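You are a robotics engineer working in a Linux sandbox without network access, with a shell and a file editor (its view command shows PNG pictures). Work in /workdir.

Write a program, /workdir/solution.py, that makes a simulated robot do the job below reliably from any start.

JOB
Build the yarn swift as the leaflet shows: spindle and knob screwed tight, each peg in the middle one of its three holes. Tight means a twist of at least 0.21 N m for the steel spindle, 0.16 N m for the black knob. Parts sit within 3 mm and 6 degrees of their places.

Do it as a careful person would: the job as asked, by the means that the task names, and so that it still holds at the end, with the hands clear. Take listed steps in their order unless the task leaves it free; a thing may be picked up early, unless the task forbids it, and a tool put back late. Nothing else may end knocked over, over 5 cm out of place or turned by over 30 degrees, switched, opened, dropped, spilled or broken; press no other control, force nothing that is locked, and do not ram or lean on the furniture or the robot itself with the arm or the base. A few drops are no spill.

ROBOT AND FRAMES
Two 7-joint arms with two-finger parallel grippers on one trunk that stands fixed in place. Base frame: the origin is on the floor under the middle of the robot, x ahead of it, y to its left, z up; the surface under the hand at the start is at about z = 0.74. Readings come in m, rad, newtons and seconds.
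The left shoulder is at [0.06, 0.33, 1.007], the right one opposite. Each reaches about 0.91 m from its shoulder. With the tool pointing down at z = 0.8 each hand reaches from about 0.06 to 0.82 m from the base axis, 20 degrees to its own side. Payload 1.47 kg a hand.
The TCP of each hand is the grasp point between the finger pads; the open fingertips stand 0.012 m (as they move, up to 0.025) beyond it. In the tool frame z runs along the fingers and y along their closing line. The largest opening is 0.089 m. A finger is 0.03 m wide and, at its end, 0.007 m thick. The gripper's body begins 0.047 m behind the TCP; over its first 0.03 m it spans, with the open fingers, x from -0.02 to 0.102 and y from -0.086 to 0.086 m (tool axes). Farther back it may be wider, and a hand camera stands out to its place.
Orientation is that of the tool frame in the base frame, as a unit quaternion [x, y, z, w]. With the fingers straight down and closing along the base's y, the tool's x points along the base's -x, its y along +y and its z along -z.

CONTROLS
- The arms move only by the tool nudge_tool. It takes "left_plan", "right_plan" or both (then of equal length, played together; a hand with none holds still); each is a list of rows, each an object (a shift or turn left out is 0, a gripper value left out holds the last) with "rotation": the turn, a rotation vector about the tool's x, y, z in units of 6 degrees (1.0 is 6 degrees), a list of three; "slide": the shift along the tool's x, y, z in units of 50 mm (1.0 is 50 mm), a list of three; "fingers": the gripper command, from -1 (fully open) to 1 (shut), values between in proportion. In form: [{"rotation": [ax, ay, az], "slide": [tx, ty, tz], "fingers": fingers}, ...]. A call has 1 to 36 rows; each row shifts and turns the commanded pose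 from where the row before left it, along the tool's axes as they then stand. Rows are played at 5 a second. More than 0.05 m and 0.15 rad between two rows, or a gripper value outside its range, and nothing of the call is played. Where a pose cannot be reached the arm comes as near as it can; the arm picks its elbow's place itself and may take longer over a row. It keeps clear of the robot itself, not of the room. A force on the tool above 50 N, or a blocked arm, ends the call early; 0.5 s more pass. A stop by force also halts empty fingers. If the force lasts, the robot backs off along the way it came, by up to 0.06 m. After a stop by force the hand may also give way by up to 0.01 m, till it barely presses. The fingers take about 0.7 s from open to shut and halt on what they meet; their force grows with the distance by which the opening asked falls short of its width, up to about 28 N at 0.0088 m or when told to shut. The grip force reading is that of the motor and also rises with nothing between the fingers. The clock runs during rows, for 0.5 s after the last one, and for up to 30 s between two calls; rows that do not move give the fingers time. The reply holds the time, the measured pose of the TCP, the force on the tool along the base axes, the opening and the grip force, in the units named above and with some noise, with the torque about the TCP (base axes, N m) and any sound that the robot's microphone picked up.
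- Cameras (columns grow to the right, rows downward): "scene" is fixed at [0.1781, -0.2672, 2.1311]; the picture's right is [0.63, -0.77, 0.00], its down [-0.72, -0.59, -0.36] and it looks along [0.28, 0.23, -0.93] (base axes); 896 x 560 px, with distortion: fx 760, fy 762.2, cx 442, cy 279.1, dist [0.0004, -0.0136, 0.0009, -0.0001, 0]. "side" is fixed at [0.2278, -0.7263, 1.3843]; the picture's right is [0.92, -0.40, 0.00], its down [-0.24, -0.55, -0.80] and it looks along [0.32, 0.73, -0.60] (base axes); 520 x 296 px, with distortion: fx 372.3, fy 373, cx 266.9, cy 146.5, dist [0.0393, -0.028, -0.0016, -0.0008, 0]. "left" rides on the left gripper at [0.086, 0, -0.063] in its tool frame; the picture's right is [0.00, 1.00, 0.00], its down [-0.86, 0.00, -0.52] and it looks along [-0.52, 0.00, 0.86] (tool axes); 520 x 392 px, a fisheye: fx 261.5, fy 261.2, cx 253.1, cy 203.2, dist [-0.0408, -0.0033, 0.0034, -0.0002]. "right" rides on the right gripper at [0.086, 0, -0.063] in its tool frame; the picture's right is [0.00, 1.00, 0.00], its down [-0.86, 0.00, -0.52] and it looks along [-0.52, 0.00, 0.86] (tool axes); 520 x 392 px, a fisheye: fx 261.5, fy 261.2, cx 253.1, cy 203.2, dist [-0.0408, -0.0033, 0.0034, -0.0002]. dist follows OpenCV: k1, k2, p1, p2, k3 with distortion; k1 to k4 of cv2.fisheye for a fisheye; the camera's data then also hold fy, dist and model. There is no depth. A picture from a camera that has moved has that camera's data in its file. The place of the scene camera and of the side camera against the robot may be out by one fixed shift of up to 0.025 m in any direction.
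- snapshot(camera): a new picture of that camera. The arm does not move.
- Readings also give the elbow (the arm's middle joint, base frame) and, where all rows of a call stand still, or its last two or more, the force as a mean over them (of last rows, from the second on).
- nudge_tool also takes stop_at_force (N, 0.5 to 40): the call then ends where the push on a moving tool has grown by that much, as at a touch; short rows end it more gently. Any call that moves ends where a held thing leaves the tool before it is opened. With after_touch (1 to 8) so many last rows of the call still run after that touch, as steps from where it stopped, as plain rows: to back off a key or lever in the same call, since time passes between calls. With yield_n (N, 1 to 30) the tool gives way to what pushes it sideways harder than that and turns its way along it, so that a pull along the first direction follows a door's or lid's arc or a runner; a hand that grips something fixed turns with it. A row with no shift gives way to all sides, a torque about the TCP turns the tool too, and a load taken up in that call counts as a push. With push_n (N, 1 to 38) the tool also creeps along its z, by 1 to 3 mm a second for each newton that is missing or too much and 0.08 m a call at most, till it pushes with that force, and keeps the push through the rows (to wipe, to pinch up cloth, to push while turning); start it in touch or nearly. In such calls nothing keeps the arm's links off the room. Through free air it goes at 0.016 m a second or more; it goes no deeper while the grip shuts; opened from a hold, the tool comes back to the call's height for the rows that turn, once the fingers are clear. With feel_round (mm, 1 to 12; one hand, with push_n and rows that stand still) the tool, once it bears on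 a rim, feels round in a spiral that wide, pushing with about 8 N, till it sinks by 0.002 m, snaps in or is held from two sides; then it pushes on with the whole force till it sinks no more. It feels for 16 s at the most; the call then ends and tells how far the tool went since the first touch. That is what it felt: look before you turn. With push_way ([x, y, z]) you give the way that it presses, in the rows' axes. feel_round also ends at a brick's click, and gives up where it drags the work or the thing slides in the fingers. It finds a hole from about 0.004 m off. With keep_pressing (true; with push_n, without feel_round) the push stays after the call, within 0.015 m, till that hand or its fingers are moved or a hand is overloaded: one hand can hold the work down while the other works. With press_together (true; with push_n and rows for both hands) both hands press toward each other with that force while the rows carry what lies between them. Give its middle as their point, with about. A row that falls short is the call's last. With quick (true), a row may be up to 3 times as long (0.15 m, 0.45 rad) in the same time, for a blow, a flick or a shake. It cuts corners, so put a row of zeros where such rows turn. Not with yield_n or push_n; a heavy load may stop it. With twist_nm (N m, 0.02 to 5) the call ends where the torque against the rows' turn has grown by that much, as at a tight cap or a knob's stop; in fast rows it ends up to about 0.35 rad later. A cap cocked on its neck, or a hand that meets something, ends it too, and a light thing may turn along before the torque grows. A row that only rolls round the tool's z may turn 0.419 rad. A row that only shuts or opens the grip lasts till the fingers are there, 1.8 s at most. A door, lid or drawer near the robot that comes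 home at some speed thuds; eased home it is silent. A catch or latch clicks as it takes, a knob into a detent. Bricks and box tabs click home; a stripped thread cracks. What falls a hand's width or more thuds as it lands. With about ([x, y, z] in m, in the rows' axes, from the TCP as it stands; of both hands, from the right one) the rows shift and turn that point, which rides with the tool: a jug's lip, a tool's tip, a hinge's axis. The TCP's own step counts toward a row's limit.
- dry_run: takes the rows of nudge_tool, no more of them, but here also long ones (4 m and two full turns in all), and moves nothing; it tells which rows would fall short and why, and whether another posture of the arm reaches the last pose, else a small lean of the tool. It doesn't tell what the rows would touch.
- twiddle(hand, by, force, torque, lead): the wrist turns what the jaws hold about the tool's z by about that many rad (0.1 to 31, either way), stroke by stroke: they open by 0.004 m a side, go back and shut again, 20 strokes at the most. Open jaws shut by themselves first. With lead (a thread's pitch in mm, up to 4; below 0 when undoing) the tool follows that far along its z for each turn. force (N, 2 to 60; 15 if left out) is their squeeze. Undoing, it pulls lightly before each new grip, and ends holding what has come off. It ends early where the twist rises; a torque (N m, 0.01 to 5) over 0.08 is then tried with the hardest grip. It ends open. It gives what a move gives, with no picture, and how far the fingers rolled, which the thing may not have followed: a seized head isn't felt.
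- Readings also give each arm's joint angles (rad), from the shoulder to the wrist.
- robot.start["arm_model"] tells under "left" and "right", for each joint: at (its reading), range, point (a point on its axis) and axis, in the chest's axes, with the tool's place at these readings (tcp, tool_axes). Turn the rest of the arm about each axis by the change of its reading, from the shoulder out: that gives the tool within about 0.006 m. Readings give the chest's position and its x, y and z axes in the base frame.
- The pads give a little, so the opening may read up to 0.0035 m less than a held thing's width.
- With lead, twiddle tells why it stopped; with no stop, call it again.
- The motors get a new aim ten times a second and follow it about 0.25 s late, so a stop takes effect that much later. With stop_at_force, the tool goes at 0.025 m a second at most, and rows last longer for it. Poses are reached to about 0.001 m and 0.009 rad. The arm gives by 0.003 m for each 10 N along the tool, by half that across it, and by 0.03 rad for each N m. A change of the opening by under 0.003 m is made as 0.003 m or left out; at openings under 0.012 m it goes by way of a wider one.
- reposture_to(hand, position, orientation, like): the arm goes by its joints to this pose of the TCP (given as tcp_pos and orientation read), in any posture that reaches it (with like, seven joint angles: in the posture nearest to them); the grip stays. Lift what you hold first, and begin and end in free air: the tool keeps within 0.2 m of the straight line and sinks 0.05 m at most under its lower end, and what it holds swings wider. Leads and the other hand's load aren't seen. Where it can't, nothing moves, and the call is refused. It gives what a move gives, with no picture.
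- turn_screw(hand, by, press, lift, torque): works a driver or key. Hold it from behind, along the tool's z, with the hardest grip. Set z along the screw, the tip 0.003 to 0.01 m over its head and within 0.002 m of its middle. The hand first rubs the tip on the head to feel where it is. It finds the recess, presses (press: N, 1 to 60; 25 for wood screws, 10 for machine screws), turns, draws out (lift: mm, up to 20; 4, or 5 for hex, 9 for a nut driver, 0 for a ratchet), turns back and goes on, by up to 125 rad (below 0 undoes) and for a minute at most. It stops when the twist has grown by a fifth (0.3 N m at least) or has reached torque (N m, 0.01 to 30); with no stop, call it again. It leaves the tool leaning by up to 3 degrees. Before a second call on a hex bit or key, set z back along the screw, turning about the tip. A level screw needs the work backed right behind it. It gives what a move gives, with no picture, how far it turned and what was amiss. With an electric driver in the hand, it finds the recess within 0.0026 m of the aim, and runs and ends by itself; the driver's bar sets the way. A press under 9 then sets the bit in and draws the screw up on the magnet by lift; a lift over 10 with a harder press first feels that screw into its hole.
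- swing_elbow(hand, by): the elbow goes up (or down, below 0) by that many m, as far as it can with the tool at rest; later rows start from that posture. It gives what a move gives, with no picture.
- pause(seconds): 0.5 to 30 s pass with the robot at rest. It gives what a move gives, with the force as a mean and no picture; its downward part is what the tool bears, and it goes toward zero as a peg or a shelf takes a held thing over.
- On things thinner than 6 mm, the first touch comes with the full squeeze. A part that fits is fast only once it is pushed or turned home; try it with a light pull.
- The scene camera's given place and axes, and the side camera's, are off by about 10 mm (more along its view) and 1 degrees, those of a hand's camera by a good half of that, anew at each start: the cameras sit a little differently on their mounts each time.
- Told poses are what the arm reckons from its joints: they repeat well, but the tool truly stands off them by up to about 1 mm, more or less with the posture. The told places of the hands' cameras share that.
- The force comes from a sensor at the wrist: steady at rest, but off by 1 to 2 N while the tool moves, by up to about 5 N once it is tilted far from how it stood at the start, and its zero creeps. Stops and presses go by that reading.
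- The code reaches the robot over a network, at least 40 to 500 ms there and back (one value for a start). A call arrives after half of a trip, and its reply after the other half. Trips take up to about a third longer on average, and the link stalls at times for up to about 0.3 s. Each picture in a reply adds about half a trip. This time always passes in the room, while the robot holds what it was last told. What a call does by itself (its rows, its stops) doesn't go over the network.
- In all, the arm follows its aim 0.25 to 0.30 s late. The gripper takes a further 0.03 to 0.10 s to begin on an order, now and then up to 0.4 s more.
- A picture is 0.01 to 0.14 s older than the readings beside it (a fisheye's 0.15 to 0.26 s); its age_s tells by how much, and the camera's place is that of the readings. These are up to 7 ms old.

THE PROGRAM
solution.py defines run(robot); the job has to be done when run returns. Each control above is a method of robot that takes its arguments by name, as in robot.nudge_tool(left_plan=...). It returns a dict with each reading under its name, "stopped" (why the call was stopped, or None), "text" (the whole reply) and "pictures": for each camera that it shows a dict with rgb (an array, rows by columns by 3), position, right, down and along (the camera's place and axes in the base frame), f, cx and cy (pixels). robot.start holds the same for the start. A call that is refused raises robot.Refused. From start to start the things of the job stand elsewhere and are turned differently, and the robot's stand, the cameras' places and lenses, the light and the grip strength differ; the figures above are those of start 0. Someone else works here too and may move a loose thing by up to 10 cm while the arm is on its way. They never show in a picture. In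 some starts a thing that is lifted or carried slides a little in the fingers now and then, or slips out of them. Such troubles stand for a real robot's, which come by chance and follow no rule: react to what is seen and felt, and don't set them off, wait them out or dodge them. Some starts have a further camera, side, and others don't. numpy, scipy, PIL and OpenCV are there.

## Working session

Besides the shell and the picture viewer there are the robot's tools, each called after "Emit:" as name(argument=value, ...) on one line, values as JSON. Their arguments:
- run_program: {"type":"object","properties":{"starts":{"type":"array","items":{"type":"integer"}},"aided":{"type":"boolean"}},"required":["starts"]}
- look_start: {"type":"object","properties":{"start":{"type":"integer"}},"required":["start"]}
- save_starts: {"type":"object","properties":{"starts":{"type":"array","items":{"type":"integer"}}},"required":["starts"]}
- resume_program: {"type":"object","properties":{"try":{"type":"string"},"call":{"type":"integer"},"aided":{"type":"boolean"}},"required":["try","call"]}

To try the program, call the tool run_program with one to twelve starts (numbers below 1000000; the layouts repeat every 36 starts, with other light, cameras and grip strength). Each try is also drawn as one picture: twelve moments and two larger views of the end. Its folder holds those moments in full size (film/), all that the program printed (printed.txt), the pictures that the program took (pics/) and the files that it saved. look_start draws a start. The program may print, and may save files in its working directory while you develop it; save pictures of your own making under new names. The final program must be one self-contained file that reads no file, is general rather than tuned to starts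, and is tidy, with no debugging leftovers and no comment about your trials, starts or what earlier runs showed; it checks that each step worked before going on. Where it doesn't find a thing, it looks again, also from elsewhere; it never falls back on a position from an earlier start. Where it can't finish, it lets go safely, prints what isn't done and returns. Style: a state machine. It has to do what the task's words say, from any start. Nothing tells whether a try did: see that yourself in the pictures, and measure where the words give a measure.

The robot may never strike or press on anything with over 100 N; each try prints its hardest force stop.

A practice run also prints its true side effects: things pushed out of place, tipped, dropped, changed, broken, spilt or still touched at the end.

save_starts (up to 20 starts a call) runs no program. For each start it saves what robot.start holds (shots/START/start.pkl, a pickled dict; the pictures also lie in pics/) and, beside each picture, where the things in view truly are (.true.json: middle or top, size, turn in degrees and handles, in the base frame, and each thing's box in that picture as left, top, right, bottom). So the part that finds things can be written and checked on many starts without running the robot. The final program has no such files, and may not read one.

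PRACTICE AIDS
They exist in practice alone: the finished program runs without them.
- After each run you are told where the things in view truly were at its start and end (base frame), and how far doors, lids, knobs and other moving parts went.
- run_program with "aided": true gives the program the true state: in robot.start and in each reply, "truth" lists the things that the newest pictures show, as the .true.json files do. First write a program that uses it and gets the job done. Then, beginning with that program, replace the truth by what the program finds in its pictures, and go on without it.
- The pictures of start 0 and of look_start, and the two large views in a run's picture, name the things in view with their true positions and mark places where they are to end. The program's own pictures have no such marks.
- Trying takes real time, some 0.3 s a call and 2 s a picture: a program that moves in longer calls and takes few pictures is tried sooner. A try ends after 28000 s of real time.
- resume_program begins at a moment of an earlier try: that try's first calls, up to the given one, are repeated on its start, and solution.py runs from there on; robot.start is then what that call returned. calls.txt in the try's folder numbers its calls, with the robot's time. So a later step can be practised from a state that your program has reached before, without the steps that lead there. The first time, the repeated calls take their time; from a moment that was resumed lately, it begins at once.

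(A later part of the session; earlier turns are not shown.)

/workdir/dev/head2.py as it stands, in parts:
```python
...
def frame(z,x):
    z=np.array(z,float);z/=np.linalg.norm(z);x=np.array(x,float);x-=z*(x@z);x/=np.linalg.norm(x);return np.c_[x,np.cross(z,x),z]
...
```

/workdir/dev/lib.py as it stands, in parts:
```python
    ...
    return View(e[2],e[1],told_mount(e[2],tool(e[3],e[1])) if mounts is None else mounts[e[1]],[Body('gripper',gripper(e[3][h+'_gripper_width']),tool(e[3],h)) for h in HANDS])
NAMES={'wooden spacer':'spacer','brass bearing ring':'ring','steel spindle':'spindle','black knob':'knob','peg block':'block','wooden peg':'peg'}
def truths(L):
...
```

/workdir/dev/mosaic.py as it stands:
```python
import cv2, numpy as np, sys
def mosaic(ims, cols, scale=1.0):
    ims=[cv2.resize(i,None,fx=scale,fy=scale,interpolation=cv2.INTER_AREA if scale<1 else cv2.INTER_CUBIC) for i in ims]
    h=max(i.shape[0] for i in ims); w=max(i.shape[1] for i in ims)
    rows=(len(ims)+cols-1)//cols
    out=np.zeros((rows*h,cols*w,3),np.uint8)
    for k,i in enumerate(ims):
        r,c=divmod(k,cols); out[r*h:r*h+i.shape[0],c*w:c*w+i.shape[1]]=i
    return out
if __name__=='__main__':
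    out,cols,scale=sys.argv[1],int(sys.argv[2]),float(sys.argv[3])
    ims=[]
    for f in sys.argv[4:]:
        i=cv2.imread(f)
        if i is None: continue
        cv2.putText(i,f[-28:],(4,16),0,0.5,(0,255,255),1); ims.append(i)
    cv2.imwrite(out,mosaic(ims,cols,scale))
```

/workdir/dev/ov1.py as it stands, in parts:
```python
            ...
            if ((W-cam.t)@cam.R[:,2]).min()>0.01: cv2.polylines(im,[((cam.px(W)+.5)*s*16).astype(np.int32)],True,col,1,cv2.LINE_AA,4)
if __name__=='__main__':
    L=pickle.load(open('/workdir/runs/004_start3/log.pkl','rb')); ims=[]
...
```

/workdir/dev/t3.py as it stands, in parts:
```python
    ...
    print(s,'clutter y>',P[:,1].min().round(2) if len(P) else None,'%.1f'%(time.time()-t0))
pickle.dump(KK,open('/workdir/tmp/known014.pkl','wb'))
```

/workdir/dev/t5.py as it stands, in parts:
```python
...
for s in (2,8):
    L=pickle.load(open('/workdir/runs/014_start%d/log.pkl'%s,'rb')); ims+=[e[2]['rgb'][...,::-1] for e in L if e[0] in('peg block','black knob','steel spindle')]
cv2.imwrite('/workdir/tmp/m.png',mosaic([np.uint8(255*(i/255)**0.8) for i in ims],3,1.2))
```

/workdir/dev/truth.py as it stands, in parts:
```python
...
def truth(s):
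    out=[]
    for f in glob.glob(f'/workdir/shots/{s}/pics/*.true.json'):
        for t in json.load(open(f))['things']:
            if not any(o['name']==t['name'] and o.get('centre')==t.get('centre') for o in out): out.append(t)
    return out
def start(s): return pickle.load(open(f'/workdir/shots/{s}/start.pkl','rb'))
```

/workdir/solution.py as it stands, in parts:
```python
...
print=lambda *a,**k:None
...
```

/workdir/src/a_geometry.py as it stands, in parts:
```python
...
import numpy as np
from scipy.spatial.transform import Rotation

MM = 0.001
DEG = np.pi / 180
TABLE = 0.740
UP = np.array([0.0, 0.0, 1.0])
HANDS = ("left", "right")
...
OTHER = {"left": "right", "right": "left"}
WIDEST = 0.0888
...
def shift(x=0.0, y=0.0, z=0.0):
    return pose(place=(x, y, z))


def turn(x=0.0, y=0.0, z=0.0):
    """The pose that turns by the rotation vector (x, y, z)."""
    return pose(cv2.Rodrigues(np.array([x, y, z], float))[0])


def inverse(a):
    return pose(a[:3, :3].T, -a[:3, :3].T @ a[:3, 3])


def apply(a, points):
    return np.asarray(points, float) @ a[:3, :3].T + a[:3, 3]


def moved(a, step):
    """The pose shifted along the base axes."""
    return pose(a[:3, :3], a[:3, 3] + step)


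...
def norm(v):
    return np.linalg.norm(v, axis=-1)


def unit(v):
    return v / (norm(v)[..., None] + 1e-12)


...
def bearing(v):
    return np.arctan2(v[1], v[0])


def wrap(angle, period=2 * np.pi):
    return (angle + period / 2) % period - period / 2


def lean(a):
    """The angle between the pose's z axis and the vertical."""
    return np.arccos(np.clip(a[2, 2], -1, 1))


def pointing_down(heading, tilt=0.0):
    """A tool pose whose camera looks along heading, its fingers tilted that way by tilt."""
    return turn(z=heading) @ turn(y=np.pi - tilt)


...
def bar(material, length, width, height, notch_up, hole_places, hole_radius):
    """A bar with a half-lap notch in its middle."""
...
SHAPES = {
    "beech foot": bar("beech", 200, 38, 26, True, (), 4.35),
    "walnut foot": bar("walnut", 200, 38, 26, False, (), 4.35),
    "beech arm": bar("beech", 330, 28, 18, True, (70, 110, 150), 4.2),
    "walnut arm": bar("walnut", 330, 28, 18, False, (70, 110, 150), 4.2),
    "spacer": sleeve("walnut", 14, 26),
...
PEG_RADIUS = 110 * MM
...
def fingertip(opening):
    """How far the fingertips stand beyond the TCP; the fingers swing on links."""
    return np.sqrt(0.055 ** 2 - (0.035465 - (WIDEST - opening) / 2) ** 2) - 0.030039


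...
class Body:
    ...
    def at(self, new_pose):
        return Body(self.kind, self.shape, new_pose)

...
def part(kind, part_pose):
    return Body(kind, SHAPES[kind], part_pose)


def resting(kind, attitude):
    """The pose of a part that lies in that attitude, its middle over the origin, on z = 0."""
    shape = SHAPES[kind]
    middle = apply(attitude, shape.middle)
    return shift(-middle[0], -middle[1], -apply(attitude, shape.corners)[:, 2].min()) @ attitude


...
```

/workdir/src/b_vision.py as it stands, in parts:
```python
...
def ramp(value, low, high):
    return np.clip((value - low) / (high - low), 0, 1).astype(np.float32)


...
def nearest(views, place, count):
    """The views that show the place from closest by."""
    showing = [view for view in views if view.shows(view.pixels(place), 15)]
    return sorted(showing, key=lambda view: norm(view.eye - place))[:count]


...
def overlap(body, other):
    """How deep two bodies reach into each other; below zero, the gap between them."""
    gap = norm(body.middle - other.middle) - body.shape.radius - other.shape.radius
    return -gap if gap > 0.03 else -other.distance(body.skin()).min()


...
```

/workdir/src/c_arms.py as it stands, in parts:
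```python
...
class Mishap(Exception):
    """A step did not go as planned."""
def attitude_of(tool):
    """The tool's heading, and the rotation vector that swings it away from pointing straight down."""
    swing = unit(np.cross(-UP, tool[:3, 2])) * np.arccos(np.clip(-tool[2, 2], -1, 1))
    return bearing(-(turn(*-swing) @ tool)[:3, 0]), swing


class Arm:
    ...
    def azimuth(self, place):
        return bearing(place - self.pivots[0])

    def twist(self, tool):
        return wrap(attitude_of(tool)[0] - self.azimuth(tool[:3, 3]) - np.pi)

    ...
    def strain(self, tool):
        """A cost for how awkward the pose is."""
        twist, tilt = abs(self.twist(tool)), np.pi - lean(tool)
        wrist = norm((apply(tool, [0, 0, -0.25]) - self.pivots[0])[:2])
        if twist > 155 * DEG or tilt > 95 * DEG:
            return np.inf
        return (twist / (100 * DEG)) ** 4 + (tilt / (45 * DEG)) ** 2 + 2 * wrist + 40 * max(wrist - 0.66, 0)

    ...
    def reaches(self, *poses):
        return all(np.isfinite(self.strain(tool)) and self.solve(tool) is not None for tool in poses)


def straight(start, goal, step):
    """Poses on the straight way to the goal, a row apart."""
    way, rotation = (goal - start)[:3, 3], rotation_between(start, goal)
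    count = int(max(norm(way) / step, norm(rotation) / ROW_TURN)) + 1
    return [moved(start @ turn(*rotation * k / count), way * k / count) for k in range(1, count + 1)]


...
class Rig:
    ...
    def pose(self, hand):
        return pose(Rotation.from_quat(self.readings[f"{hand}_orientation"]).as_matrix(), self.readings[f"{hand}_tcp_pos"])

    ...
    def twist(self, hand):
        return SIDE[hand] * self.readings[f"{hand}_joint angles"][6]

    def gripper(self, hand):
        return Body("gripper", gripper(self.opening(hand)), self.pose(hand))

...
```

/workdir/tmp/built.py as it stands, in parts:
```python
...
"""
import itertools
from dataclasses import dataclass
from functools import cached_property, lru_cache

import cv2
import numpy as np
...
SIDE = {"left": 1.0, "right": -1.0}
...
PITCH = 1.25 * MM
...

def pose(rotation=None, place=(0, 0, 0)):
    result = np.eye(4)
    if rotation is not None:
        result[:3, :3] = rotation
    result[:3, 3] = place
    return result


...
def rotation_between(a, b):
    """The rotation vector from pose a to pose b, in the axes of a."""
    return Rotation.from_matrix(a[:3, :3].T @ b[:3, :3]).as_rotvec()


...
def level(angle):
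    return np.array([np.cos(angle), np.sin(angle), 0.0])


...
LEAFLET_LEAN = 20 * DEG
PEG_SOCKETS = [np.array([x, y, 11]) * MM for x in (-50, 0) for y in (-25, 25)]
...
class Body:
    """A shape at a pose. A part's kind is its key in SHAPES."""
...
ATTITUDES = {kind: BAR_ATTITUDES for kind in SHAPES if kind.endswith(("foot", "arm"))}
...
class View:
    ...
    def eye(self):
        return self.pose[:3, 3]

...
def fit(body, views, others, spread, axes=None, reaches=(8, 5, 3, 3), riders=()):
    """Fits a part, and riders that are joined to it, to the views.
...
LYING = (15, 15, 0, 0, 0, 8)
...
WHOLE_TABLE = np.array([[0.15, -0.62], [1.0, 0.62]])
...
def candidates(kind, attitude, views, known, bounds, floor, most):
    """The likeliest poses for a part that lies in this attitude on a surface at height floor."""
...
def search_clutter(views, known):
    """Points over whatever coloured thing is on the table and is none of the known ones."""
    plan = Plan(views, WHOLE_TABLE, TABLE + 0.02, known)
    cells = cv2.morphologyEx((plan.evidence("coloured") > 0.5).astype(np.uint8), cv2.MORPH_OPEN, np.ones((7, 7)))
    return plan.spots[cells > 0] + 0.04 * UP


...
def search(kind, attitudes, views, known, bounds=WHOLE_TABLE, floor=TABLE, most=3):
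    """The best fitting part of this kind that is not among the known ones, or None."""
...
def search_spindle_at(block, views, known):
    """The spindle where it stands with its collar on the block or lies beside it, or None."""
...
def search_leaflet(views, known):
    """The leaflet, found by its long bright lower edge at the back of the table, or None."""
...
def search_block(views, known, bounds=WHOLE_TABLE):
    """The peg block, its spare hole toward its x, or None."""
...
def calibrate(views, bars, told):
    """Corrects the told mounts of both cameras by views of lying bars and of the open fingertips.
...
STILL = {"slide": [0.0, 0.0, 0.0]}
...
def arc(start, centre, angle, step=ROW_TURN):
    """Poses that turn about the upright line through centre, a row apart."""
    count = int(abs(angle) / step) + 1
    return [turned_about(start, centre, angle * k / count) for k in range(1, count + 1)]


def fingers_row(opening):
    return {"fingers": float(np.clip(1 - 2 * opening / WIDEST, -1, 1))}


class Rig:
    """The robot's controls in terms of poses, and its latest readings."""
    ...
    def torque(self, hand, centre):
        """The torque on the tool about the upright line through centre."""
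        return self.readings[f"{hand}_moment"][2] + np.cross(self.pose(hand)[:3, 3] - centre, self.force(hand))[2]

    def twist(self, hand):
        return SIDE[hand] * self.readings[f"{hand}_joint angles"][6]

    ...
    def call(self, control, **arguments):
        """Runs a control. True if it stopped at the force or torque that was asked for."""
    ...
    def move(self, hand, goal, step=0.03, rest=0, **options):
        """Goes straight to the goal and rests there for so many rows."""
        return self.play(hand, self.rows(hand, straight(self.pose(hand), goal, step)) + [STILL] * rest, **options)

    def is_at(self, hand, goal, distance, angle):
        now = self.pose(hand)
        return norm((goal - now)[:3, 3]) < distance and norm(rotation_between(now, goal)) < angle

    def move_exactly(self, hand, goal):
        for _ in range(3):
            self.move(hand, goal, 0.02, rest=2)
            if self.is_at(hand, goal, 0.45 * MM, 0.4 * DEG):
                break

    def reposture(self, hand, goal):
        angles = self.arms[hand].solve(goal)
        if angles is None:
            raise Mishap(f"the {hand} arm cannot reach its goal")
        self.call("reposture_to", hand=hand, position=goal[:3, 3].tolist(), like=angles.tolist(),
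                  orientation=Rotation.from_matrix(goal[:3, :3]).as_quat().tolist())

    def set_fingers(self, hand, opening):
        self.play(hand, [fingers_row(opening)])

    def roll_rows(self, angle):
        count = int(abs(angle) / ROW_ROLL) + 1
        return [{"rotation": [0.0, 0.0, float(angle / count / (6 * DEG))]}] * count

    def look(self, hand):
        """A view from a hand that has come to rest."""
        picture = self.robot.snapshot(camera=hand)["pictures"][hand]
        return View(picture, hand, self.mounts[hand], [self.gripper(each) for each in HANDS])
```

```bash
cd /workdir && df -h . | tail -1 && cat > src/d_plan.py <<'EOF'


# ---------------------------------------------------------------------------------------------
# Ways to hold the parts
# ---------------------------------------------------------------------------------------------

BARS = ("beech arm", "walnut arm", "beech foot", "walnut foot")


@dataclass(eq=False)
class Grip:
    """The tool's pose in a part's frame. mounts: whether the part can be fitted while held so."""
    tool: np.ndarray
    width: float
    cost: float
    mounts: bool


def pinch(width, point, tilt=0, aside=0, depth=0, frame=np.eye(4), cost=0.0, mounts=False):
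    """A grip (mm, degrees) with a point of the part depth behind the fingertips and aside from their middle."""
    tool = frame @ moved(pointing_down(0, tilt * DEG), np.array(point) * MM)
    return Grip(tool @ shift(-aside * MM, 0, depth * MM - fingertip(width * MM)), width * MM, cost, mounts)


def bar_grips(shape, places, tilts, rolls=(0,)):
    """Grips across a bar. places: distances from its middle, below zero with the camera outside, and costs."""
    grips = []
    for (place, cost), tilt, roll in itertools.product(places, tilts, rolls):
        width, height = np.ptp(shape.corners, axis=0)[[2, 1] if roll % 180 else [1, 2]] / MM
        low = 2.5 + 15 * abs(np.sin(tilt * DEG)) - height / 2
        grips.append(pinch(width, (place, 0, low), tilt, frame=shift(*shape.middle) @ turn(x=roll * DEG),
                           cost=cost + abs(tilt) / 40, mounts=roll == 0))
    return grips


def drum_grips(width, height, mounts):
    """Grips across a round part from all slants, firm ones and ones that keep clear of the table."""
    return [pinch(width, (0, 0, height), tilt, aside, depth, mounts=mounts,
                  cost=0.5 + abs(np.sin(tilt * DEG)) + abs(aside) / 15 + (6 - depth) / 4)
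            for tilt in range(-180, 180, 12) for aside in (-9, 0, 9) for depth in (0.5, 2.5, 6)]


GRIPS = {kind: bar_grips(SHAPES[kind], ((42, 0), (-42, 0.8), (70, 2.5), (-70, 3.3)), (0, 15, -15, 30), (0, 90, -90, 180))
         for kind in BARS}
GRIPS.update({
    "spacer": [pinch(27, (0, 0, 12), mounts=True)] + drum_grips(27, 16, True),
    "ring": [pinch(26.5, (0, 0, 1.5), mounts=True)] + drum_grips(26.5, 4.5, True),
    "knob": [pinch(30, (0, 0, 6), mounts=True)] + drum_grips(30, 13, False),
    "spindle": [pinch(8, (0, 0, 75), mounts=True),
                *(pinch(29.5, (0, 0, 29), side * tilt, 0, 6, cost=abs(tilt - 90) / 40)
                  for side in (-1, 1) for tilt in (70, 90, 110)),
                pinch(16, (0, 0, -6), frame=shift(z=29 * MM) @ turn(x=np.pi / 2) @ shift(z=13 * MM), cost=1.5),
                pinch(16, (0, 0, -6), frame=shift(z=29 * MM) @ turn(x=-np.pi / 2) @ shift(z=13 * MM), cost=1.5),
                *(pinch(8, (0, 0, place), side * 90, 0, 4, cost=place / 30) for side in (-1, 1) for place in (56, 75))],
    "peg": [pinch(14, (0, 0, 35), mounts=True), pinch(14, (0, 0, 44), cost=2.0, mounts=True),
            *(pinch(14, (0, 0, place), side * 90, 0, 4, cost=place / 30) for side in (-1, 1) for place in (20, 50))],
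})
FOOT_HOLDS = bar_grips(SHAPES["beech foot"], ((84, 0),), (-25, -33, -41, -50)) + \
    bar_grips(SHAPES["beech foot"], ((-84, 0.3),), (20, 33))
ARM_HOLDS = bar_grips(SHAPES["beech arm"], ((147, 0),), (0, -15, -30)) + \
    bar_grips(SHAPES["beech arm"], ((-147, 0.3),), (0, 15, 30))
COLLAR_HOLDS = [pinch(29.5, (0, 0, 28), -40, -8, 1.5), pinch(29.5, (0, 0, 28), -33, -8, 1.5, cost=0.5)]


@lru_cache(maxsize=None)
def symmetries(kind, step=15):
    """The turns, in a part's frame, that leave it looking the same."""
    if kind in BARS:
        return [np.eye(4), turn(z=np.pi)]
    middle = SHAPES[kind].middle
    flips = [np.eye(4), shift(*middle) @ turn(y=np.pi) @ shift(*-middle)][:2 if kind in ("spacer", "ring") else 1]
    return [flip @ turn(z=angle * DEG) for flip in flips for angle in range(0, 360, step)]


# ---------------------------------------------------------------------------------------------
# Planning
# ---------------------------------------------------------------------------------------------

HOVER = 55 * MM
STANDOFF = 65 * MM


class Relief:
    """A height map of what stands on the table. The hands come to everything from straight above."""

    ORIGIN, SIZE = np.array([-0.1, -0.8]), np.array([650, 800])
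    CROWDING = ((6, 0.0), (4, 0.3), (2, 1.0), (1, 2.0), (0, 4.0))

    def __init__(self, points):
        heights = np.full(self.SIZE, TABLE, np.float32)
        np.maximum.at(heights, self.cells(points), points[:, 2])
        self.maps = {0: cv2.dilate(heights, np.ones((3, 3)))}

    def cells(self, points):
        cells = np.clip(np.rint((points[..., :2] - self.ORIGIN) / CELL).astype(int), 0, self.SIZE - 1)
        return cells[..., 0], cells[..., 1]

    def rise(self, points, margin):
        """How far the points must rise to be over everything within margin cells of them."""
        if margin not in self.maps:
            self.maps[margin] = cv2.dilate(self.maps[0], cv2.getStructuringElement(cv2.MORPH_ELLIPSE, (2 * margin + 1,) * 2))
        return (self.maps[margin][self.cells(points)] - points[:, 2]).max()

    def crowding(self, tool, opening):
        """A cost for how close the gripper comes to things beside it; infinity if it touches."""
        skin = gripper(opening).skin
        points = apply(tool, skin)
        points[:, 2] -= 4 * MM * ramp(fingertip(opening) - skin[:, 2], 0.01, 0.04)
        return next((cost for margin, cost in self.CROWDING if self.rise(points, margin) < -0.5 * MM), np.inf)

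    def distances(self):
        """How far each cell is from the nearest thing."""
        return cv2.distanceTransform((self.maps[0] < TABLE + 2 * MM).astype(np.uint8), cv2.DIST_L2, 5) * CELL


@dataclass
class Stance:
    """A hand at a part that is turned by variant, and how wide the hand opens there."""
    cost: float
    hand: str
    grip: Grip
    variant: np.ndarray
    opening: float

    def tool(self, part_pose):
        return part_pose @ self.variant @ self.grip.tool


@dataclass
class Transfer:
    """How a part is taken and set down. With a meeting it changes hands there, in the receiver's stance."""
    cost: float
    take: Stance
    give: Stance
    meeting: np.ndarray = None
    receiver: Stance = None


def cheapest(options):
    return min((option for option in options if option), key=lambda option: option.cost, default=None)


@lru_cache(maxsize=None)
def shared_grips(kind, first, second):
    """The turns of the second grip at which a hand can take the part over from one with the first."""
    def gap(relative, openings, backs):
        points = apply(relative, gripper(openings[1]).skin)
        return min(gripper(openings[0]).distance(points + back).min() for back in backs)

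    variants, ways = [], (0, 0.5 * STANDOFF, STANDOFF)
    for variant in symmetries(kind, 45):
        relative = inverse(first.tool) @ variant @ second.tool
        if (gap(relative, (first.width, second.width + 0.024), [-way * relative[:3, 2] for way in ways]) > 5 * MM
                and gap(relative, (first.width + 0.016, second.width), [way * UP for way in ways]) > 5 * MM):
            variants.append(variant)
    return variants


class Planner:
    """Chooses stances among the things on the table. The targets are about to be gripped."""

    def __init__(self, arms, obstacles, targets=()):
        self.arms = arms
        self.bare = Relief(obstacles)
        self.full = Relief(np.vstack([obstacles] + [body.skin() for body in targets])) if targets else self.bare

    def stance(self, hand, grip, part_pose, variants, taking=True, rise=HOVER, sequel=lambda tool: []):
        """The best stance with this grip, or None. sequel: the poses that the hand goes on to."""
        arm, relief, best = self.arms[hand], self.full if taking else self.bare, None
        tools = [part_pose @ variant @ grip.tool for variant in variants]
        strains = [max(map(arm.strain, [tool, *sequel(tool)])) for tool in tools]
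        for k in np.argsort(strains):
            limit, later = best.cost if best else np.inf, sequel(tools[k])
            if strains[k] >= limit:
                break
            shut = max(self.bare.crowding(tool, grip.width) for tool in [tools[k], *later])
            if strains[k] + shut >= limit:
                continue
            crowding, opening = min((relief.crowding(tools[k], grip.width + play) + abs(play - 0.022) * 10, grip.width + play)
                                    for play in (0.030, 0.022, 0.016, 0.012, 0.008))
            cost = strains[k] + max(shut, crowding)
            if cost < limit and arm.reaches(tools[k], moved(tools[k], rise * UP), *later[-1:]):
                best = Stance(cost, hand, grip, variants[k], opening)
        return best

    def hold(self, hands, grips, part_pose, variants, **options):
        """The best stance of any of the hands with any of the grips, or None."""
        stances = [self.stance(hand, grip, part_pose, variants, **options) for hand in hands for grip in grips]
        return min(filter(None, stances), key=lambda stance: stance.cost + stance.grip.cost, default=None)

    def carry(self, body, grips, goal, variants, rise, hands=HANDS):
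        """The best way to take the part to the goal in one hand, or None."""
        best = None
        for grip, hand in itertools.product(sorted(grips, key=lambda grip: grip.cost), hands):
            if best and grip.cost + 2.0 >= best.cost:
                break
            take = self.stance(hand, grip, body.pose, symmetries(body.kind))
            if give := take and self.stance(hand, grip, goal, variants, False, rise):
                best = cheapest([best, Transfer(grip.cost + take.cost + give.cost, take, give)])
        return best

    def hand_over(self, body, grips, goal, variants, rise, hands=HANDS):
        """The best way to take the part in one hand and bring it to the goal in the other, or None."""
        takes = [self.stance(OTHER[hand], grip, body.pose, symmetries(body.kind)) for hand in hands for grip in GRIPS[body.kind]]
        gives = [self.stance(hand, grip, goal, variants, False, rise) for hand in hands for grip in grips]
        pairs = [Transfer(take.cost + take.grip.cost + give.cost + give.grip.cost, take, give)
                 for take, give in itertools.product(filter(None, takes), filter(None, gives)) if take.hand != give.hand]
        for pair in sorted(pairs, key=lambda pair: pair.cost):
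            for variant, meeting in self.meetings(body, pair):
                pair.meeting, pair.receiver = meeting, Stance(0.0, pair.give.hand, pair.give.grip, variant, pair.give.grip.width + 0.024)
                return pair
        return None

    def meetings(self, body, pair):
        """Poses in the air at which both hands can hold the part, with the turn of the receiver's grip."""
        giver, receiver, options = self.arms[pair.take.hand], self.arms[pair.give.hand], []
        first = pair.take.grip.tool
        for variant in shared_grips(body.kind, pair.take.grip, pair.give.grip):
            second = variant @ pair.give.grip.tool
            across, down = unit((first - second)[:3, 2]), (first + second)[:3, 2]
            downs = [unit(down)] if norm(down) > 0.3 else [unit(np.cross(across, side * first[:3, 1])) for side in (-1, 1)]
            for down, heading, x, y in itertools.product(downs, (60, 90, 120), (0.42, 0.52), (-0.1, 0.0, 0.1)):
                upright = pose(np.array([across, np.cross(across, down), -down]))
                meeting = shift(x, y, TABLE + 0.15) @ turn(z=-giver.side * heading * DEG) @ upright @ shift(*-body.shape.middle)
                options.append((giver.strain(meeting @ first) + receiver.strain(meeting @ second) + abs(y), variant, meeting))
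        for cost, variant, meeting in sorted(options, key=lambda option: option[0]):
            tools = [meeting @ first, meeting @ variant @ pair.give.grip.tool]
            if np.isfinite(cost):
                points = np.vstack([body.at(meeting).skin()] + [apply(tool, gripper(0.06).skin) for tool in tools])
                lift = (max(self.bare.rise(points, 12), TABLE + 0.04 - points[:, 2].min()) + 0.025) * UP
                if all(arm.reaches(moved(tool, lift), moved(tool, lift) @ shift(z=-STANDOFF))
                       for arm, tool in zip((giver, receiver), tools)):
                    yield variant, moved(meeting, lift)

    def free_spots(self, body, attitude, area, site, keep_out):
        """Poses in which the part can lie on a clear spot away from the site, the best first."""
        distances, spots = self.bare.distances(), []
        places = np.mgrid[area[0, 0]:area[1, 0]:0.015, area[0, 1]:area[1, 1]:0.015, TABLE:TABLE + 0.5].reshape(3, -1).T
        reach = np.min([norm((places - arm.pivots[0])[:, :2]) for arm in self.arms.values()], 0)
        costs = norm(places - body.middle) + 4 * np.maximum(reach - 0.6, 0) + 4 * np.maximum(0.3 - reach, 0)
        for angle in np.arange(0, 360, 15) * DEG:
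            lying = turn(z=angle) @ resting(body.kind, attitude)
            skin = apply(lying, body.shape.skin)[:, :2]
            points = places[:, None, :2] + np.unique(np.rint(skin / 0.012), axis=0) * 0.012
            room = np.minimum(distances[self.bare.cells(points)], norm(points - site[:2]) - keep_out + 0.03).min(1)
            inside = ((points > area[0]) & (points < area[1])).all((1, 2))
            merit = np.where(inside & (room > 0.025), costs + 8 * np.maximum(0.05 - room, 0), np.inf)
            spots.append((merit.min(), moved(lying, places[merit.argmin()])))
        spots.sort(key=lambda spot: spot[0])
        return [spot for merit, spot in spots if np.isfinite(merit) and merit < spots[0][0] + 0.12]

    def viewpoint(self, place, hands, avoid):
        """A hand and a pose for it that looks at the place from a heading unlike those to avoid."""
        options = []
        for hand, heading, tilt in itertools.product(hands, np.arange(0, 360, 20) * DEG, np.array([-15, 0, 15]) * DEG):
            tool = pointing_down(heading, tilt)
            tool = moved(tool, place + [0, 0, 0.01] - apply(tool, [-0.03, 0, 0.13]))
            tool = moved(tool, max(self.bare.rise(apply(tool, gripper(WIDEST).skin), 12) + 0.03, 0) * UP)
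            alike = sum(abs(wrap(heading - other)) < 70 * DEG for other in avoid)
            options.append((self.arms[hand].strain(tool) + 3 * alike + 10 * tool[2, 3], hand, tool))
        for _, hand, tool in sorted(options, key=lambda option: option[0]):
            if self.arms[hand].reaches(tool):
                return hand, tool
        raise Mishap("no hand can look at that place")

    def route(self, hand, start, goal, points, floor):
        """Poses a row apart that take the points, which ride on the tool, over everything on the way."""
        arm = self.arms[hand]
        ends = [np.r_[tool[:3, 3], arm.twist(tool), attitude_of(tool)[1]] for tool in (start, goal)]
        change = ends[1] - ends[0]
        turning = abs(change[3] + arm.azimuth(goal[:3, 3]) - arm.azimuth(start[:3, 3]))
        count = int(max(norm(change[:3]) / 0.035, np.hypot(turning, norm(change[4:])) / 0.125)) + 1
        tools = [moved(turn(*v[4:]) @ pose(arm.upright(v[:3], v[3])[:3, :3]), v[:3]) for v in np.linspace(*ends, count + 1)]
        heights = []
        for tool in tools:
            placed = apply(tool, points)
            heights.append(tool[2, 3] + max(self.bare.rise(placed, 11) + 0.015, floor - placed[:, 2].min(), 0))
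        heights = np.minimum(np.maximum.accumulate(heights), np.maximum.accumulate(heights[::-1])[::-1])
        heights = cv2.dilate(heights, np.ones(3)).ravel()
        corners = [start] + [moved(tool, (height - tool[2, 3]) * UP) for tool, height in zip(tools, heights)] + [goal]
        return [step for a, b in zip(corners, corners[1:]) if not np.allclose(a, b, atol=0.3 * MM)
                for step in straight(a, b, 0.045)]
EOF
cat > src/e_scene.py <<'EOF'


# ---------------------------------------------------------------------------------------------
# The job and the table
# ---------------------------------------------------------------------------------------------

@dataclass(frozen=True)
class Step:
    """One part of the leaflet.

    home: the height of its underside when it is fitted; entry: that height where it first meets what
    takes it; drive: how much of the way is screwed or pressed; on: the part that takes it; along: the
    bar from which its angle is taken.
    """
    name: str
    kind: str
    home: float
    entry: float
    on: str = None
    along: str = "beech foot"
    angle: float = 0.0
    radius: float = 0.0
    drive: float = 0.0


STEPS = [
    Step("beech foot", "beech foot", 0.0, 0.0),
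    Step("walnut foot", "walnut foot", 0.0, 26 * MM, "beech foot", angle=90 * DEG),
    Step("spindle", "spindle", 5 * MM, 26 * MM, "walnut foot", drive=7 * MM),
    Step("spacer", "spacer", 42 * MM, 113 * MM, "spindle"),
    Step("lower ring", "ring", 68 * MM, 113 * MM, "spindle"),
    Step("beech arm", "beech arm", 76 * MM, 113 * MM, "spindle", angle=45 * DEG),
    Step("walnut arm", "walnut arm", 76 * MM, 104 * MM, "spindle", "beech arm", 90 * DEG),
    Step("upper ring", "ring", 94 * MM, 113 * MM, "spindle"),
    Step("knob", "knob", 103 * MM, 113 * MM, "spindle", drive=8 * MM),
    *(Step(f"peg {k + 1}", "peg", 79 * MM, 94 * MM, BARS[k % 2], BARS[k % 2], k // 2 * np.pi, PEG_RADIUS, 15 * MM)
      for k in range(4)),
]
STEP = {step.name: step for step in STEPS}
FEET_ROOM, ARMS_ROOM = 0.125, 0.19


class Swift:
    """The swift as far as it is built: its centre, each bar's yaw, and how far each part is from home."""

    def __init__(self, centre, yaw):
        self.centre, self.yaws, self.fitted, self.tight = centre, {"beech foot": yaw}, {}, set()

    def seat(self, step):
        yaw = self.yaws.get(step.kind, self.yaws.get(step.along, 0.0) + step.angle)
        return shift(*self.centre) @ turn(z=yaw) @ shift(step.radius, 0, step.home)

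    def add(self, step, gap=0.0):
        if step.kind in BARS:
            self.yaws[step.kind] = bearing(self.seat(step)[:3, 0])
        self.fitted[step] = gap

    def bodies(self):
        return {step.name: part(step.kind, moved(self.seat(step), gap * UP)) for step, gap in self.fitted.items()}

    def spin(self, kinds, angle):
        for kind in set(kinds) & set(self.yaws):
            self.yaws[kind] += angle

    def locate(self, views, others):
        """Refits the swift to the views. Gives how well its worst bar matches, or None if it does not."""
        bodies = self.bodies()
        feet = [bodies[kind] for kind in BARS[2:] if kind in bodies]
        base = fit(feet[0], views, others + list(bodies.values()), LYING, riders=feet[1:]).body
        self.centre = base.place
        self.spin(BARS[2:], wrap(bearing(base.pose[:3, 0]) - self.yaws["beech foot"]))
        matches = []
        for kind in (kind for kind in BARS[::-1] if kind in bodies):
            bodies = self.bodies()
            match = fit(bodies[kind], views, others + list(bodies.values()), (1, 1, 0, 0, 0, 6), reaches=(10, 6, 4, 3, 3))
            if match.shown >= 20:
                self.yaws[kind] = bearing(match.body.pose[:3, 0])
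                matches.append(match)
        return min(match.share for match in matches) if matches and all(matches) else None


class Scene:
    """All that is known to be on the table."""

    def __init__(self):
        self.loose, self.socketed, self.fixtures = [], {}, {}
        self.clutter = np.zeros((0, 3))
        self.area = np.array([[0.30, -0.33], [0.75, 0.40]])
        self.swift = None

    def bodies(self, but=()):
        built = list(self.swift.bodies().values()) if self.swift else []
        return [body for body in self.loose + list(self.fixtures.values()) + built if body not in but]

    def set_block(self, block):
        self.fixtures["block"] = block
        for peg, socket in self.socketed.items():
            peg.pose = block.pose @ shift(*socket)

    def remove(self, body):
        self.loose.remove(body)
        self.socketed.pop(body, None)

    def distance(self, body, place):
        """How near the part comes to the upright line through a place."""
        return norm((body.skin() - place)[:, :2]).min()

    def part_for(self, step):
        """The loose part to use for a step: one that lies out of its socket, else the nearest."""
        return min((body for body in self.loose if body.kind == step.kind),
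                   key=lambda body: (body in self.socketed, self.distance(body, self.swift.centre)))

    def in_the_way(self, swift, step):
        """The loose parts that must be moved before this step."""
        if STEPS.index(step) > STEPS.index(STEP["beech arm"]):
            return []
        room = ARMS_ROOM if step.kind == "beech arm" else FEET_ROOM
        seat = part("beech foot", swift.seat(STEPS[0]))
        return [body for body in self.loose if body.kind not in (step.kind, "peg") and
                (overlap(seat, body) > -0.03 if body.kind == "walnut foot" else self.distance(body, swift.centre) < room)]

    def choose_site(self):
        """The swift at a place that both hands reach well and that takes the least clearing."""
        foot = next(body for body in self.loose if body.kind == "beech foot")
        grid = np.mgrid[0.42:0.621:0.01, -0.16:0.161:0.01, TABLE:TABLE + 0.5].reshape(3, -1).T
        places = np.vstack([grid, foot.place])

        def distances(points):
            return cKDTree(points[:, :2]).query(places[:, :2])[0]

        costs = norm((places[:, :2] - [0.52, -0.02]) / [0.10, 0.13]) ** 2 + np.r_[np.ones(len(grid)), 0]
        costs[-1] += 100 * ((places[-1] < grid.min(0)) | (places[-1] > grid.max(0)))[:2].any()
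        for body in self.fixtures.values():
            costs += 100 * np.maximum((0.15 if body.kind == "block" else 0.24) - distances(body.skin()), 0)
        rings = []
        for body in self.loose:
            away = distances(body.skin())
            if body.kind == "peg":
                costs += 100 * np.maximum(0.20 - away, 0) + 10 * np.maximum(0.23 - away, 0)
            elif body.kind == "ring":
                rings.append(away)
            elif not body.kind.endswith("foot"):
                room = ARMS_ROOM if body.kind in ("walnut arm", "knob") else FEET_ROOM
                costs += (away < room + 0.004) * (1.5 if body.kind in BARS else 1.0)
            elif body is not foot:
                costs[:-1] += 1.2 * (away[:-1] < 0.07)
        costs += (np.sort(rings, 0) < np.array([[FEET_ROOM], [ARMS_ROOM]]) + 0.004).sum(0)
        if costs.argmin() == len(grid):
            return Swift(foot.place.copy(), bearing(foot.pose[:3, 0]))
        sites = [Swift(places[costs.argmin()], yaw * DEG) for yaw in (70, 160, 55, 145, 85, 175, 40, 130, 100, 10, 25, 115)]
        return min(sites, key=lambda swift: len(self.in_the_way(swift, STEPS[0])))
EOF
sed -i 's/^from scipy.spatial.transform import Rotation/from scipy.spatial import cKDTree\nfrom scipy.spatial.transform import Rotation/' src/a_geometry.py
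python3 - <<'EOF'
import re
p='/workdir/src/c_arms.py'; s=open(p).read()
s=s.replace('''        twist, tilt = abs(self.twist(tool)), np.pi - lean(tool)
        wrist = norm((apply(tool, [0, 0, -0.25]) - self.pivots[0])[:2])
        if twist > 155 * DEG or tilt > 95 * DEG:
            return np.inf
''','''        tilt = np.pi - lean(tool)
        if tilt > 95 * DEG or self.side * tool[1, 3] < -0.22 or (twist := abs(self.twist(tool))) > 155 * DEG:
            return np.inf
        wrist = norm((apply(tool, [0, 0, -0.25]) - self.pivots[0])[:2])
''')
open(p,'w').write(s)
EOF
```

```text
/dev/vda        252G  2.1G   80G   3% /
```

```bash
cd /workdir && python3 - <<'EOF'
p='/workdir/src/e_scene.py'; s=open(p).read()
s=s.replace('''    def bodies(self, but=()):
        built = list(self.swift.bodies().values()) if self.swift else []
        return [body for body in self.loose + list(self.fixtures.values()) + built if body not in but]
''','''    def around_swift(self):
        return self.loose + list(self.fixtures.values())

    def bodies(self, but=()):
        """Everything but the given loose parts and the fitted parts of the given names."""
        built = self.swift.bodies() if self.swift else {}
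        return [body for body in self.around_swift() if body not in but] + [built[name] for name in built if name not in but]
''')
open(p,'w').write(s)
EOF
cat > src/f_skills.py <<'EOF'


# ---------------------------------------------------------------------------------------------
# Skills
# ---------------------------------------------------------------------------------------------

# Camera places, headings and tilts for the left hand; the right hand's are their mirror images.
SURVEY = (((0.68, 0.30, 1.11), 180, -22), ((0.55, 0.14, 1.07), -90, -15),
          ((0.55, 0.06, 1.07), 90, -15), ((0.50, 0.22, 1.05), 25, -10))
PARK = np.array([0.38, 0.44, 1.03])
TOUCH = 3.0
STROKE_END = 150 * DEG
TIGHT = 0.25
ROTOR = ("beech arm", "walnut arm", "peg 1", "peg 2", "peg 3", "peg 4")


@dataclass
class Load:
    """A part in a hand. The body's pose is in the tool frame."""
    body: Body
    grip: Grip


class Hands:
    """Moves, looks, grips and releases, and keeps the scene up to date."""

    def __init__(self, robot):
        self.rig, self.scene = Rig(robot), Scene()
        self.loads, self.parked = {}, set()

    def carried(self):
        return {hand: load.body.at(self.rig.pose(hand) @ load.body.pose) for hand, load in self.loads.items()}

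    def planner(self, hand=None, targets=(), extra=()):
        """A planner for one hand, which minds the other, or for either. targets: loose parts or step names."""
        bodies = self.scene.bodies(but=targets) + list(extra)
        if hand and OTHER[hand] not in self.parked:
            bodies += [self.rig.gripper(OTHER[hand])] + [body for owner, body in self.carried().items() if owner != hand]
        built = self.scene.swift.bodies() if self.scene.swift else {}
        return Planner(self.rig.arms, np.vstack([self.scene.clutter] + [body.skin() for body in bodies]),
                       [built.get(target, target) for target in targets if target in built or isinstance(target, Body)])

    def outline_points(self, hand, opening=0.0):
        points = gripper(max(self.rig.opening(hand), opening)).skin
        return np.vstack([points, self.loads[hand].body.skin()]) if hand in self.loads else points

    def travel(self, hand, goal, opening=None, rest=0):
        """Goes over everything to the goal, and sets the fingers on the way."""
        rig, start = self.rig, self.rig.pose(hand)
        floor = TABLE + (0.04 if hand in self.loads else 0.12) * (norm((goal - start)[:2, 3]) > 0.06)
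        rows = rig.rows(hand, self.planner(hand).route(hand, start, goal, self.outline_points(hand, opening or 0.0), floor))
        if opening is not None:
            rows.insert(len(rows) // 2, {**STILL, **fingers_row(opening)})
        self.parked.discard(hand)
        rig.play(hand, rows + [STILL] * rest)
        if not rig.is_at(hand, goal, 6 * MM, 3 * DEG):
            note("travel fell short", hand, (goal - rig.pose(hand))[:3, 3] * 1000, rig.readings[f"{hand}_joint angles"])  #DEV
            rig.move(hand, moved(rig.pose(hand), max(PARK[2] - rig.pose(hand)[2, 3], 0) * UP))
            rig.reposture(hand, moved(goal, max(PARK[2] - goal[2, 3], 0) * UP))
            rig.move(hand, goal, rest=3)
            if not rig.is_at(hand, goal, 6 * MM, 3 * DEG):
                raise Mishap(f"the {hand} hand did not get to its goal")

    def parking(self, hand):
        return self.rig.arms[hand].upright(PARK * [1, SIDE[hand], 1])

    def park(self, hand):
        if hand not in self.parked:
            self.travel(hand, self.parking(hand))
            self.parked.add(hand)

    def survey(self):
        """Views of the whole table from both hands, which start and end parked."""
        rig, views = self.rig, []
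        for hand in (hand for hand in HANDS if hand not in self.loads):
            rig.set_fingers(hand, WIDEST)
            self.parked.discard(hand)
            for place, heading, tilt in SURVEY:
                tool = pointing_down(SIDE[hand] * heading * DEG, tilt * DEG)
                rig.reposture(hand, moved(tool, np.array(place) * [1, SIDE[hand], 1] - apply(tool, rig.mounts[hand][:3, 3])))
                rig.call("pause", seconds=0.5)
                views.append(rig.look(hand))
            rig.reposture(hand, self.parking(hand))
            self.parked.add(hand)
        return views

    def look_at(self, place, count):
        """Views of a place from different sides, taken with the free hands."""
        views, headings = [], []
        for _ in range(count):
            hand, tool = self.planner().viewpoint(place, [hand for hand in HANDS if hand not in self.loads], headings)
            self.park(OTHER[hand])
            self.travel(hand, tool, WIDEST, rest=3)
            views.append(self.rig.look(hand))
            headings.append(attitude_of(tool)[0])
        return views

    def sight_part(self, body, views):
        """Refits a loose part, or the block that it stands in, and gives the part's pose."""
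        scene = self.scene
        seen = scene.fixtures["block"] if body in scene.socketed else body
        match = fit(seen, views, scene.bodies(), LYING, reaches=(5, 4, 3, 3) if seen.kind == "spindle" else (8, 5, 3, 3))
        note("sight", seen.kind, (match.body.place - seen.place) * 1000, match.share, match.count)  #DEV
        if not match:
            raise Mishap(f"the {seen.kind} is not where it was")
        seen.pose = match.body.pose
        scene.set_block(scene.fixtures["block"])
        return body.pose

    def sight_swift(self, views):
        swift = self.scene.swift
        before = swift.centre  #DEV
        share = swift.locate(views, self.scene.around_swift() + list(self.carried().values()))
        note("swift", (swift.centre - before) * 1000, share, np.degrees(list(swift.yaws.values())))  #DEV
        if share is None:
            raise Mishap("the swift is not where it was")

    def sight_load(self, hand, view):
        """Refits the part in the hand, which may have slid or tipped between the fingers."""
        load, tool = self.loads[hand], view.tool
        held, others = load.body.at(tool @ load.body.pose), self.scene.bodies()
        match = fit(held, [view], others, (1.0, 0.3, 0.5, 0.4, 1.2, 0.4), tool[:3, :3], (5, 4, 3, 3))
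        if match.share < 0.7 or norm(match.body.place - held.place) > 1.5 * MM:
            guesses = [held.at(moved(tool @ turn(y=tip * DEG), -drop * MM * UP) @ load.body.pose)
                       for drop in (0, 4, 8, 13, 18) for tip in (0, -6, 6, -14, 14)]
            slid = max((fit(guess, [view], others, (1.0, 0.3, 4, 0.5, 5, 0.5), tool[:3, :3], (6, 4, 3, 3)) for guess in guesses),
                       key=lambda slid: slid.share * slid.count ** 0.25)
            note("slid?", match.share, match.count, slid.share, slid.count)  #DEV
            match = slid if slid.share > match.share + 0.1 else match
        note("load", (inverse(tool) @ match.body.pose - load.body.pose)[:3, 3] * 1000, np.degrees(rotation_between(held.pose, match.body.pose)), match.share, match.count)  #DEV
        if match:
            load.body = load.body.at(inverse(tool) @ match.body.pose)
        elif match.shown > 20:
            raise Mishap(f"the {held.kind} is askew in the fingers")

    def shut(self, hand, width):
        self.rig.set_fingers(hand, 0.0)
        note("grip", self.rig.opening(hand) * 1000, self.rig.readings[f"{hand}_grip_force"], self.rig.force(hand))  #DEV
        if abs(self.rig.opening(hand) - width) > 3 * MM:
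            raise Mishap("the fingers did not close on the part")

    def grip(self, stance, part_pose, sight):
        """Looks from above, goes down and shuts. sight(view) gives the part's pose; so does this."""
        rig, hand, tool = self.rig, stance.hand, stance.tool(part_pose)
        hover = max(HOVER, self.planner(hand).bare.rise(apply(tool, gripper(stance.opening).skin), 11) + 0.016)
        self.travel(hand, moved(tool, hover * UP), stance.opening, rest=3)
        part_pose = sight(rig.look(hand))
        tool = stance.tool(part_pose)
        above = moved(tool, hover * UP)
        if rig.play(hand, rig.rows(hand, [above] + straight(above, tool, 5 * MM)) + [STILL] * 2, stop_at_force=4):
            raise Mishap("the hand touched something on its way down")
        if not rig.is_at(hand, tool, 0.8 * MM, 1 * DEG):
            rig.move(hand, tool, rest=2)
        self.shut(hand, stance.grip.width)
        return part_pose

    def release(self, hand, opening, way=0.06 * UP):
        """Opens and draws back."""
        rig = self.rig
        self.loads.pop(hand, None)
        rig.play(hand, [fingers_row(opening)] + rig.rows(hand, straight(rig.pose(hand), moved(rig.pose(hand), way), 0.015)) + [STILL] * 3)

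    def take_up(self, stance, body, part_pose):
        """Notes a part as held; the fingers have centred it."""
        x, _, z = (inverse(self.rig.pose(stance.hand)) @ stance.tool(part_pose))[:3, 3]
        self.loads[stance.hand] = Load(body.at(shift(x, 0, z) @ inverse(stance.grip.tool)), stance.grip)

    def pick(self, body, stance):
        hand = stance.hand
        self.park(OTHER[hand])
        self.take_up(stance, body, self.grip(stance, body.pose, lambda view: self.sight_part(body, [view])))
        self.scene.remove(body)
        self.rig.move(hand, moved(self.rig.pose(hand), 0.03 * UP), 0.008)

    def hand_over(self, transfer):
        rig, giver, receiver = self.rig, transfer.take.hand, transfer.receiver
        self.travel(giver, transfer.meeting @ inverse(self.loads[giver].body.pose))
        self.travel(receiver.hand, receiver.tool(transfer.meeting) @ shift(z=-STANDOFF), receiver.opening, rest=3)
        held, views = self.carried()[giver], [rig.look(hand) for hand in HANDS]
        match = fit(held, views, self.scene.bodies(), (2, 1, 2, 1, 4, 1), rig.pose(giver)[:3, :3])
        note("handover", (match.body.place - held.place) * 1000, np.degrees(rotation_between(held.pose, match.body.pose)), match.share, match.count)  #DEV
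        held = match.body if match else held
        tool = receiver.tool(held.pose)
        standoff = tool @ shift(z=-STANDOFF)
        path = straight(rig.pose(receiver.hand), standoff, 5 * MM) + straight(standoff, tool, 5 * MM)
        if rig.play(receiver.hand, rig.rows(receiver.hand, path) + [STILL] * 2, stop_at_force=4):
            raise Mishap("the hand touched the part that it was to take over")
        rig.move_exactly(receiver.hand, tool)
        self.shut(receiver.hand, receiver.grip.width)
        self.take_up(receiver, held, held.pose)
        self.release(giver, self.loads[giver].grip.width + 0.016, -STANDOFF * rig.pose(giver)[:3, 2])
        self.park(giver)

    def lower(self, hand, goal, force=TOUCH):
        """Sinks, slowly at the end, until the load bears. Gives how far above the goal that is."""
        start = self.rig.pose(hand)
        near = moved(goal, min(5 * MM, (start - goal)[2, 3]) * UP)
        path = straight(start, near, 5 * MM) + straight(near, moved(goal, -6 * MM * UP), 1.5 * MM)
        self.rig.play(hand, self.rig.rows(hand, path), stop_at_force=force)
        return (self.rig.pose(hand) - goal)[2, 3]

    def put_down(self, stance, part_pose):
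        """Sets the load on the table; gives it as it lies there."""
        hand, goal = stance.hand, part_pose @ stance.variant
        load = self.loads[hand]
        self.travel(hand, moved(goal @ inverse(load.body.pose), 0.045 * UP), rest=3)
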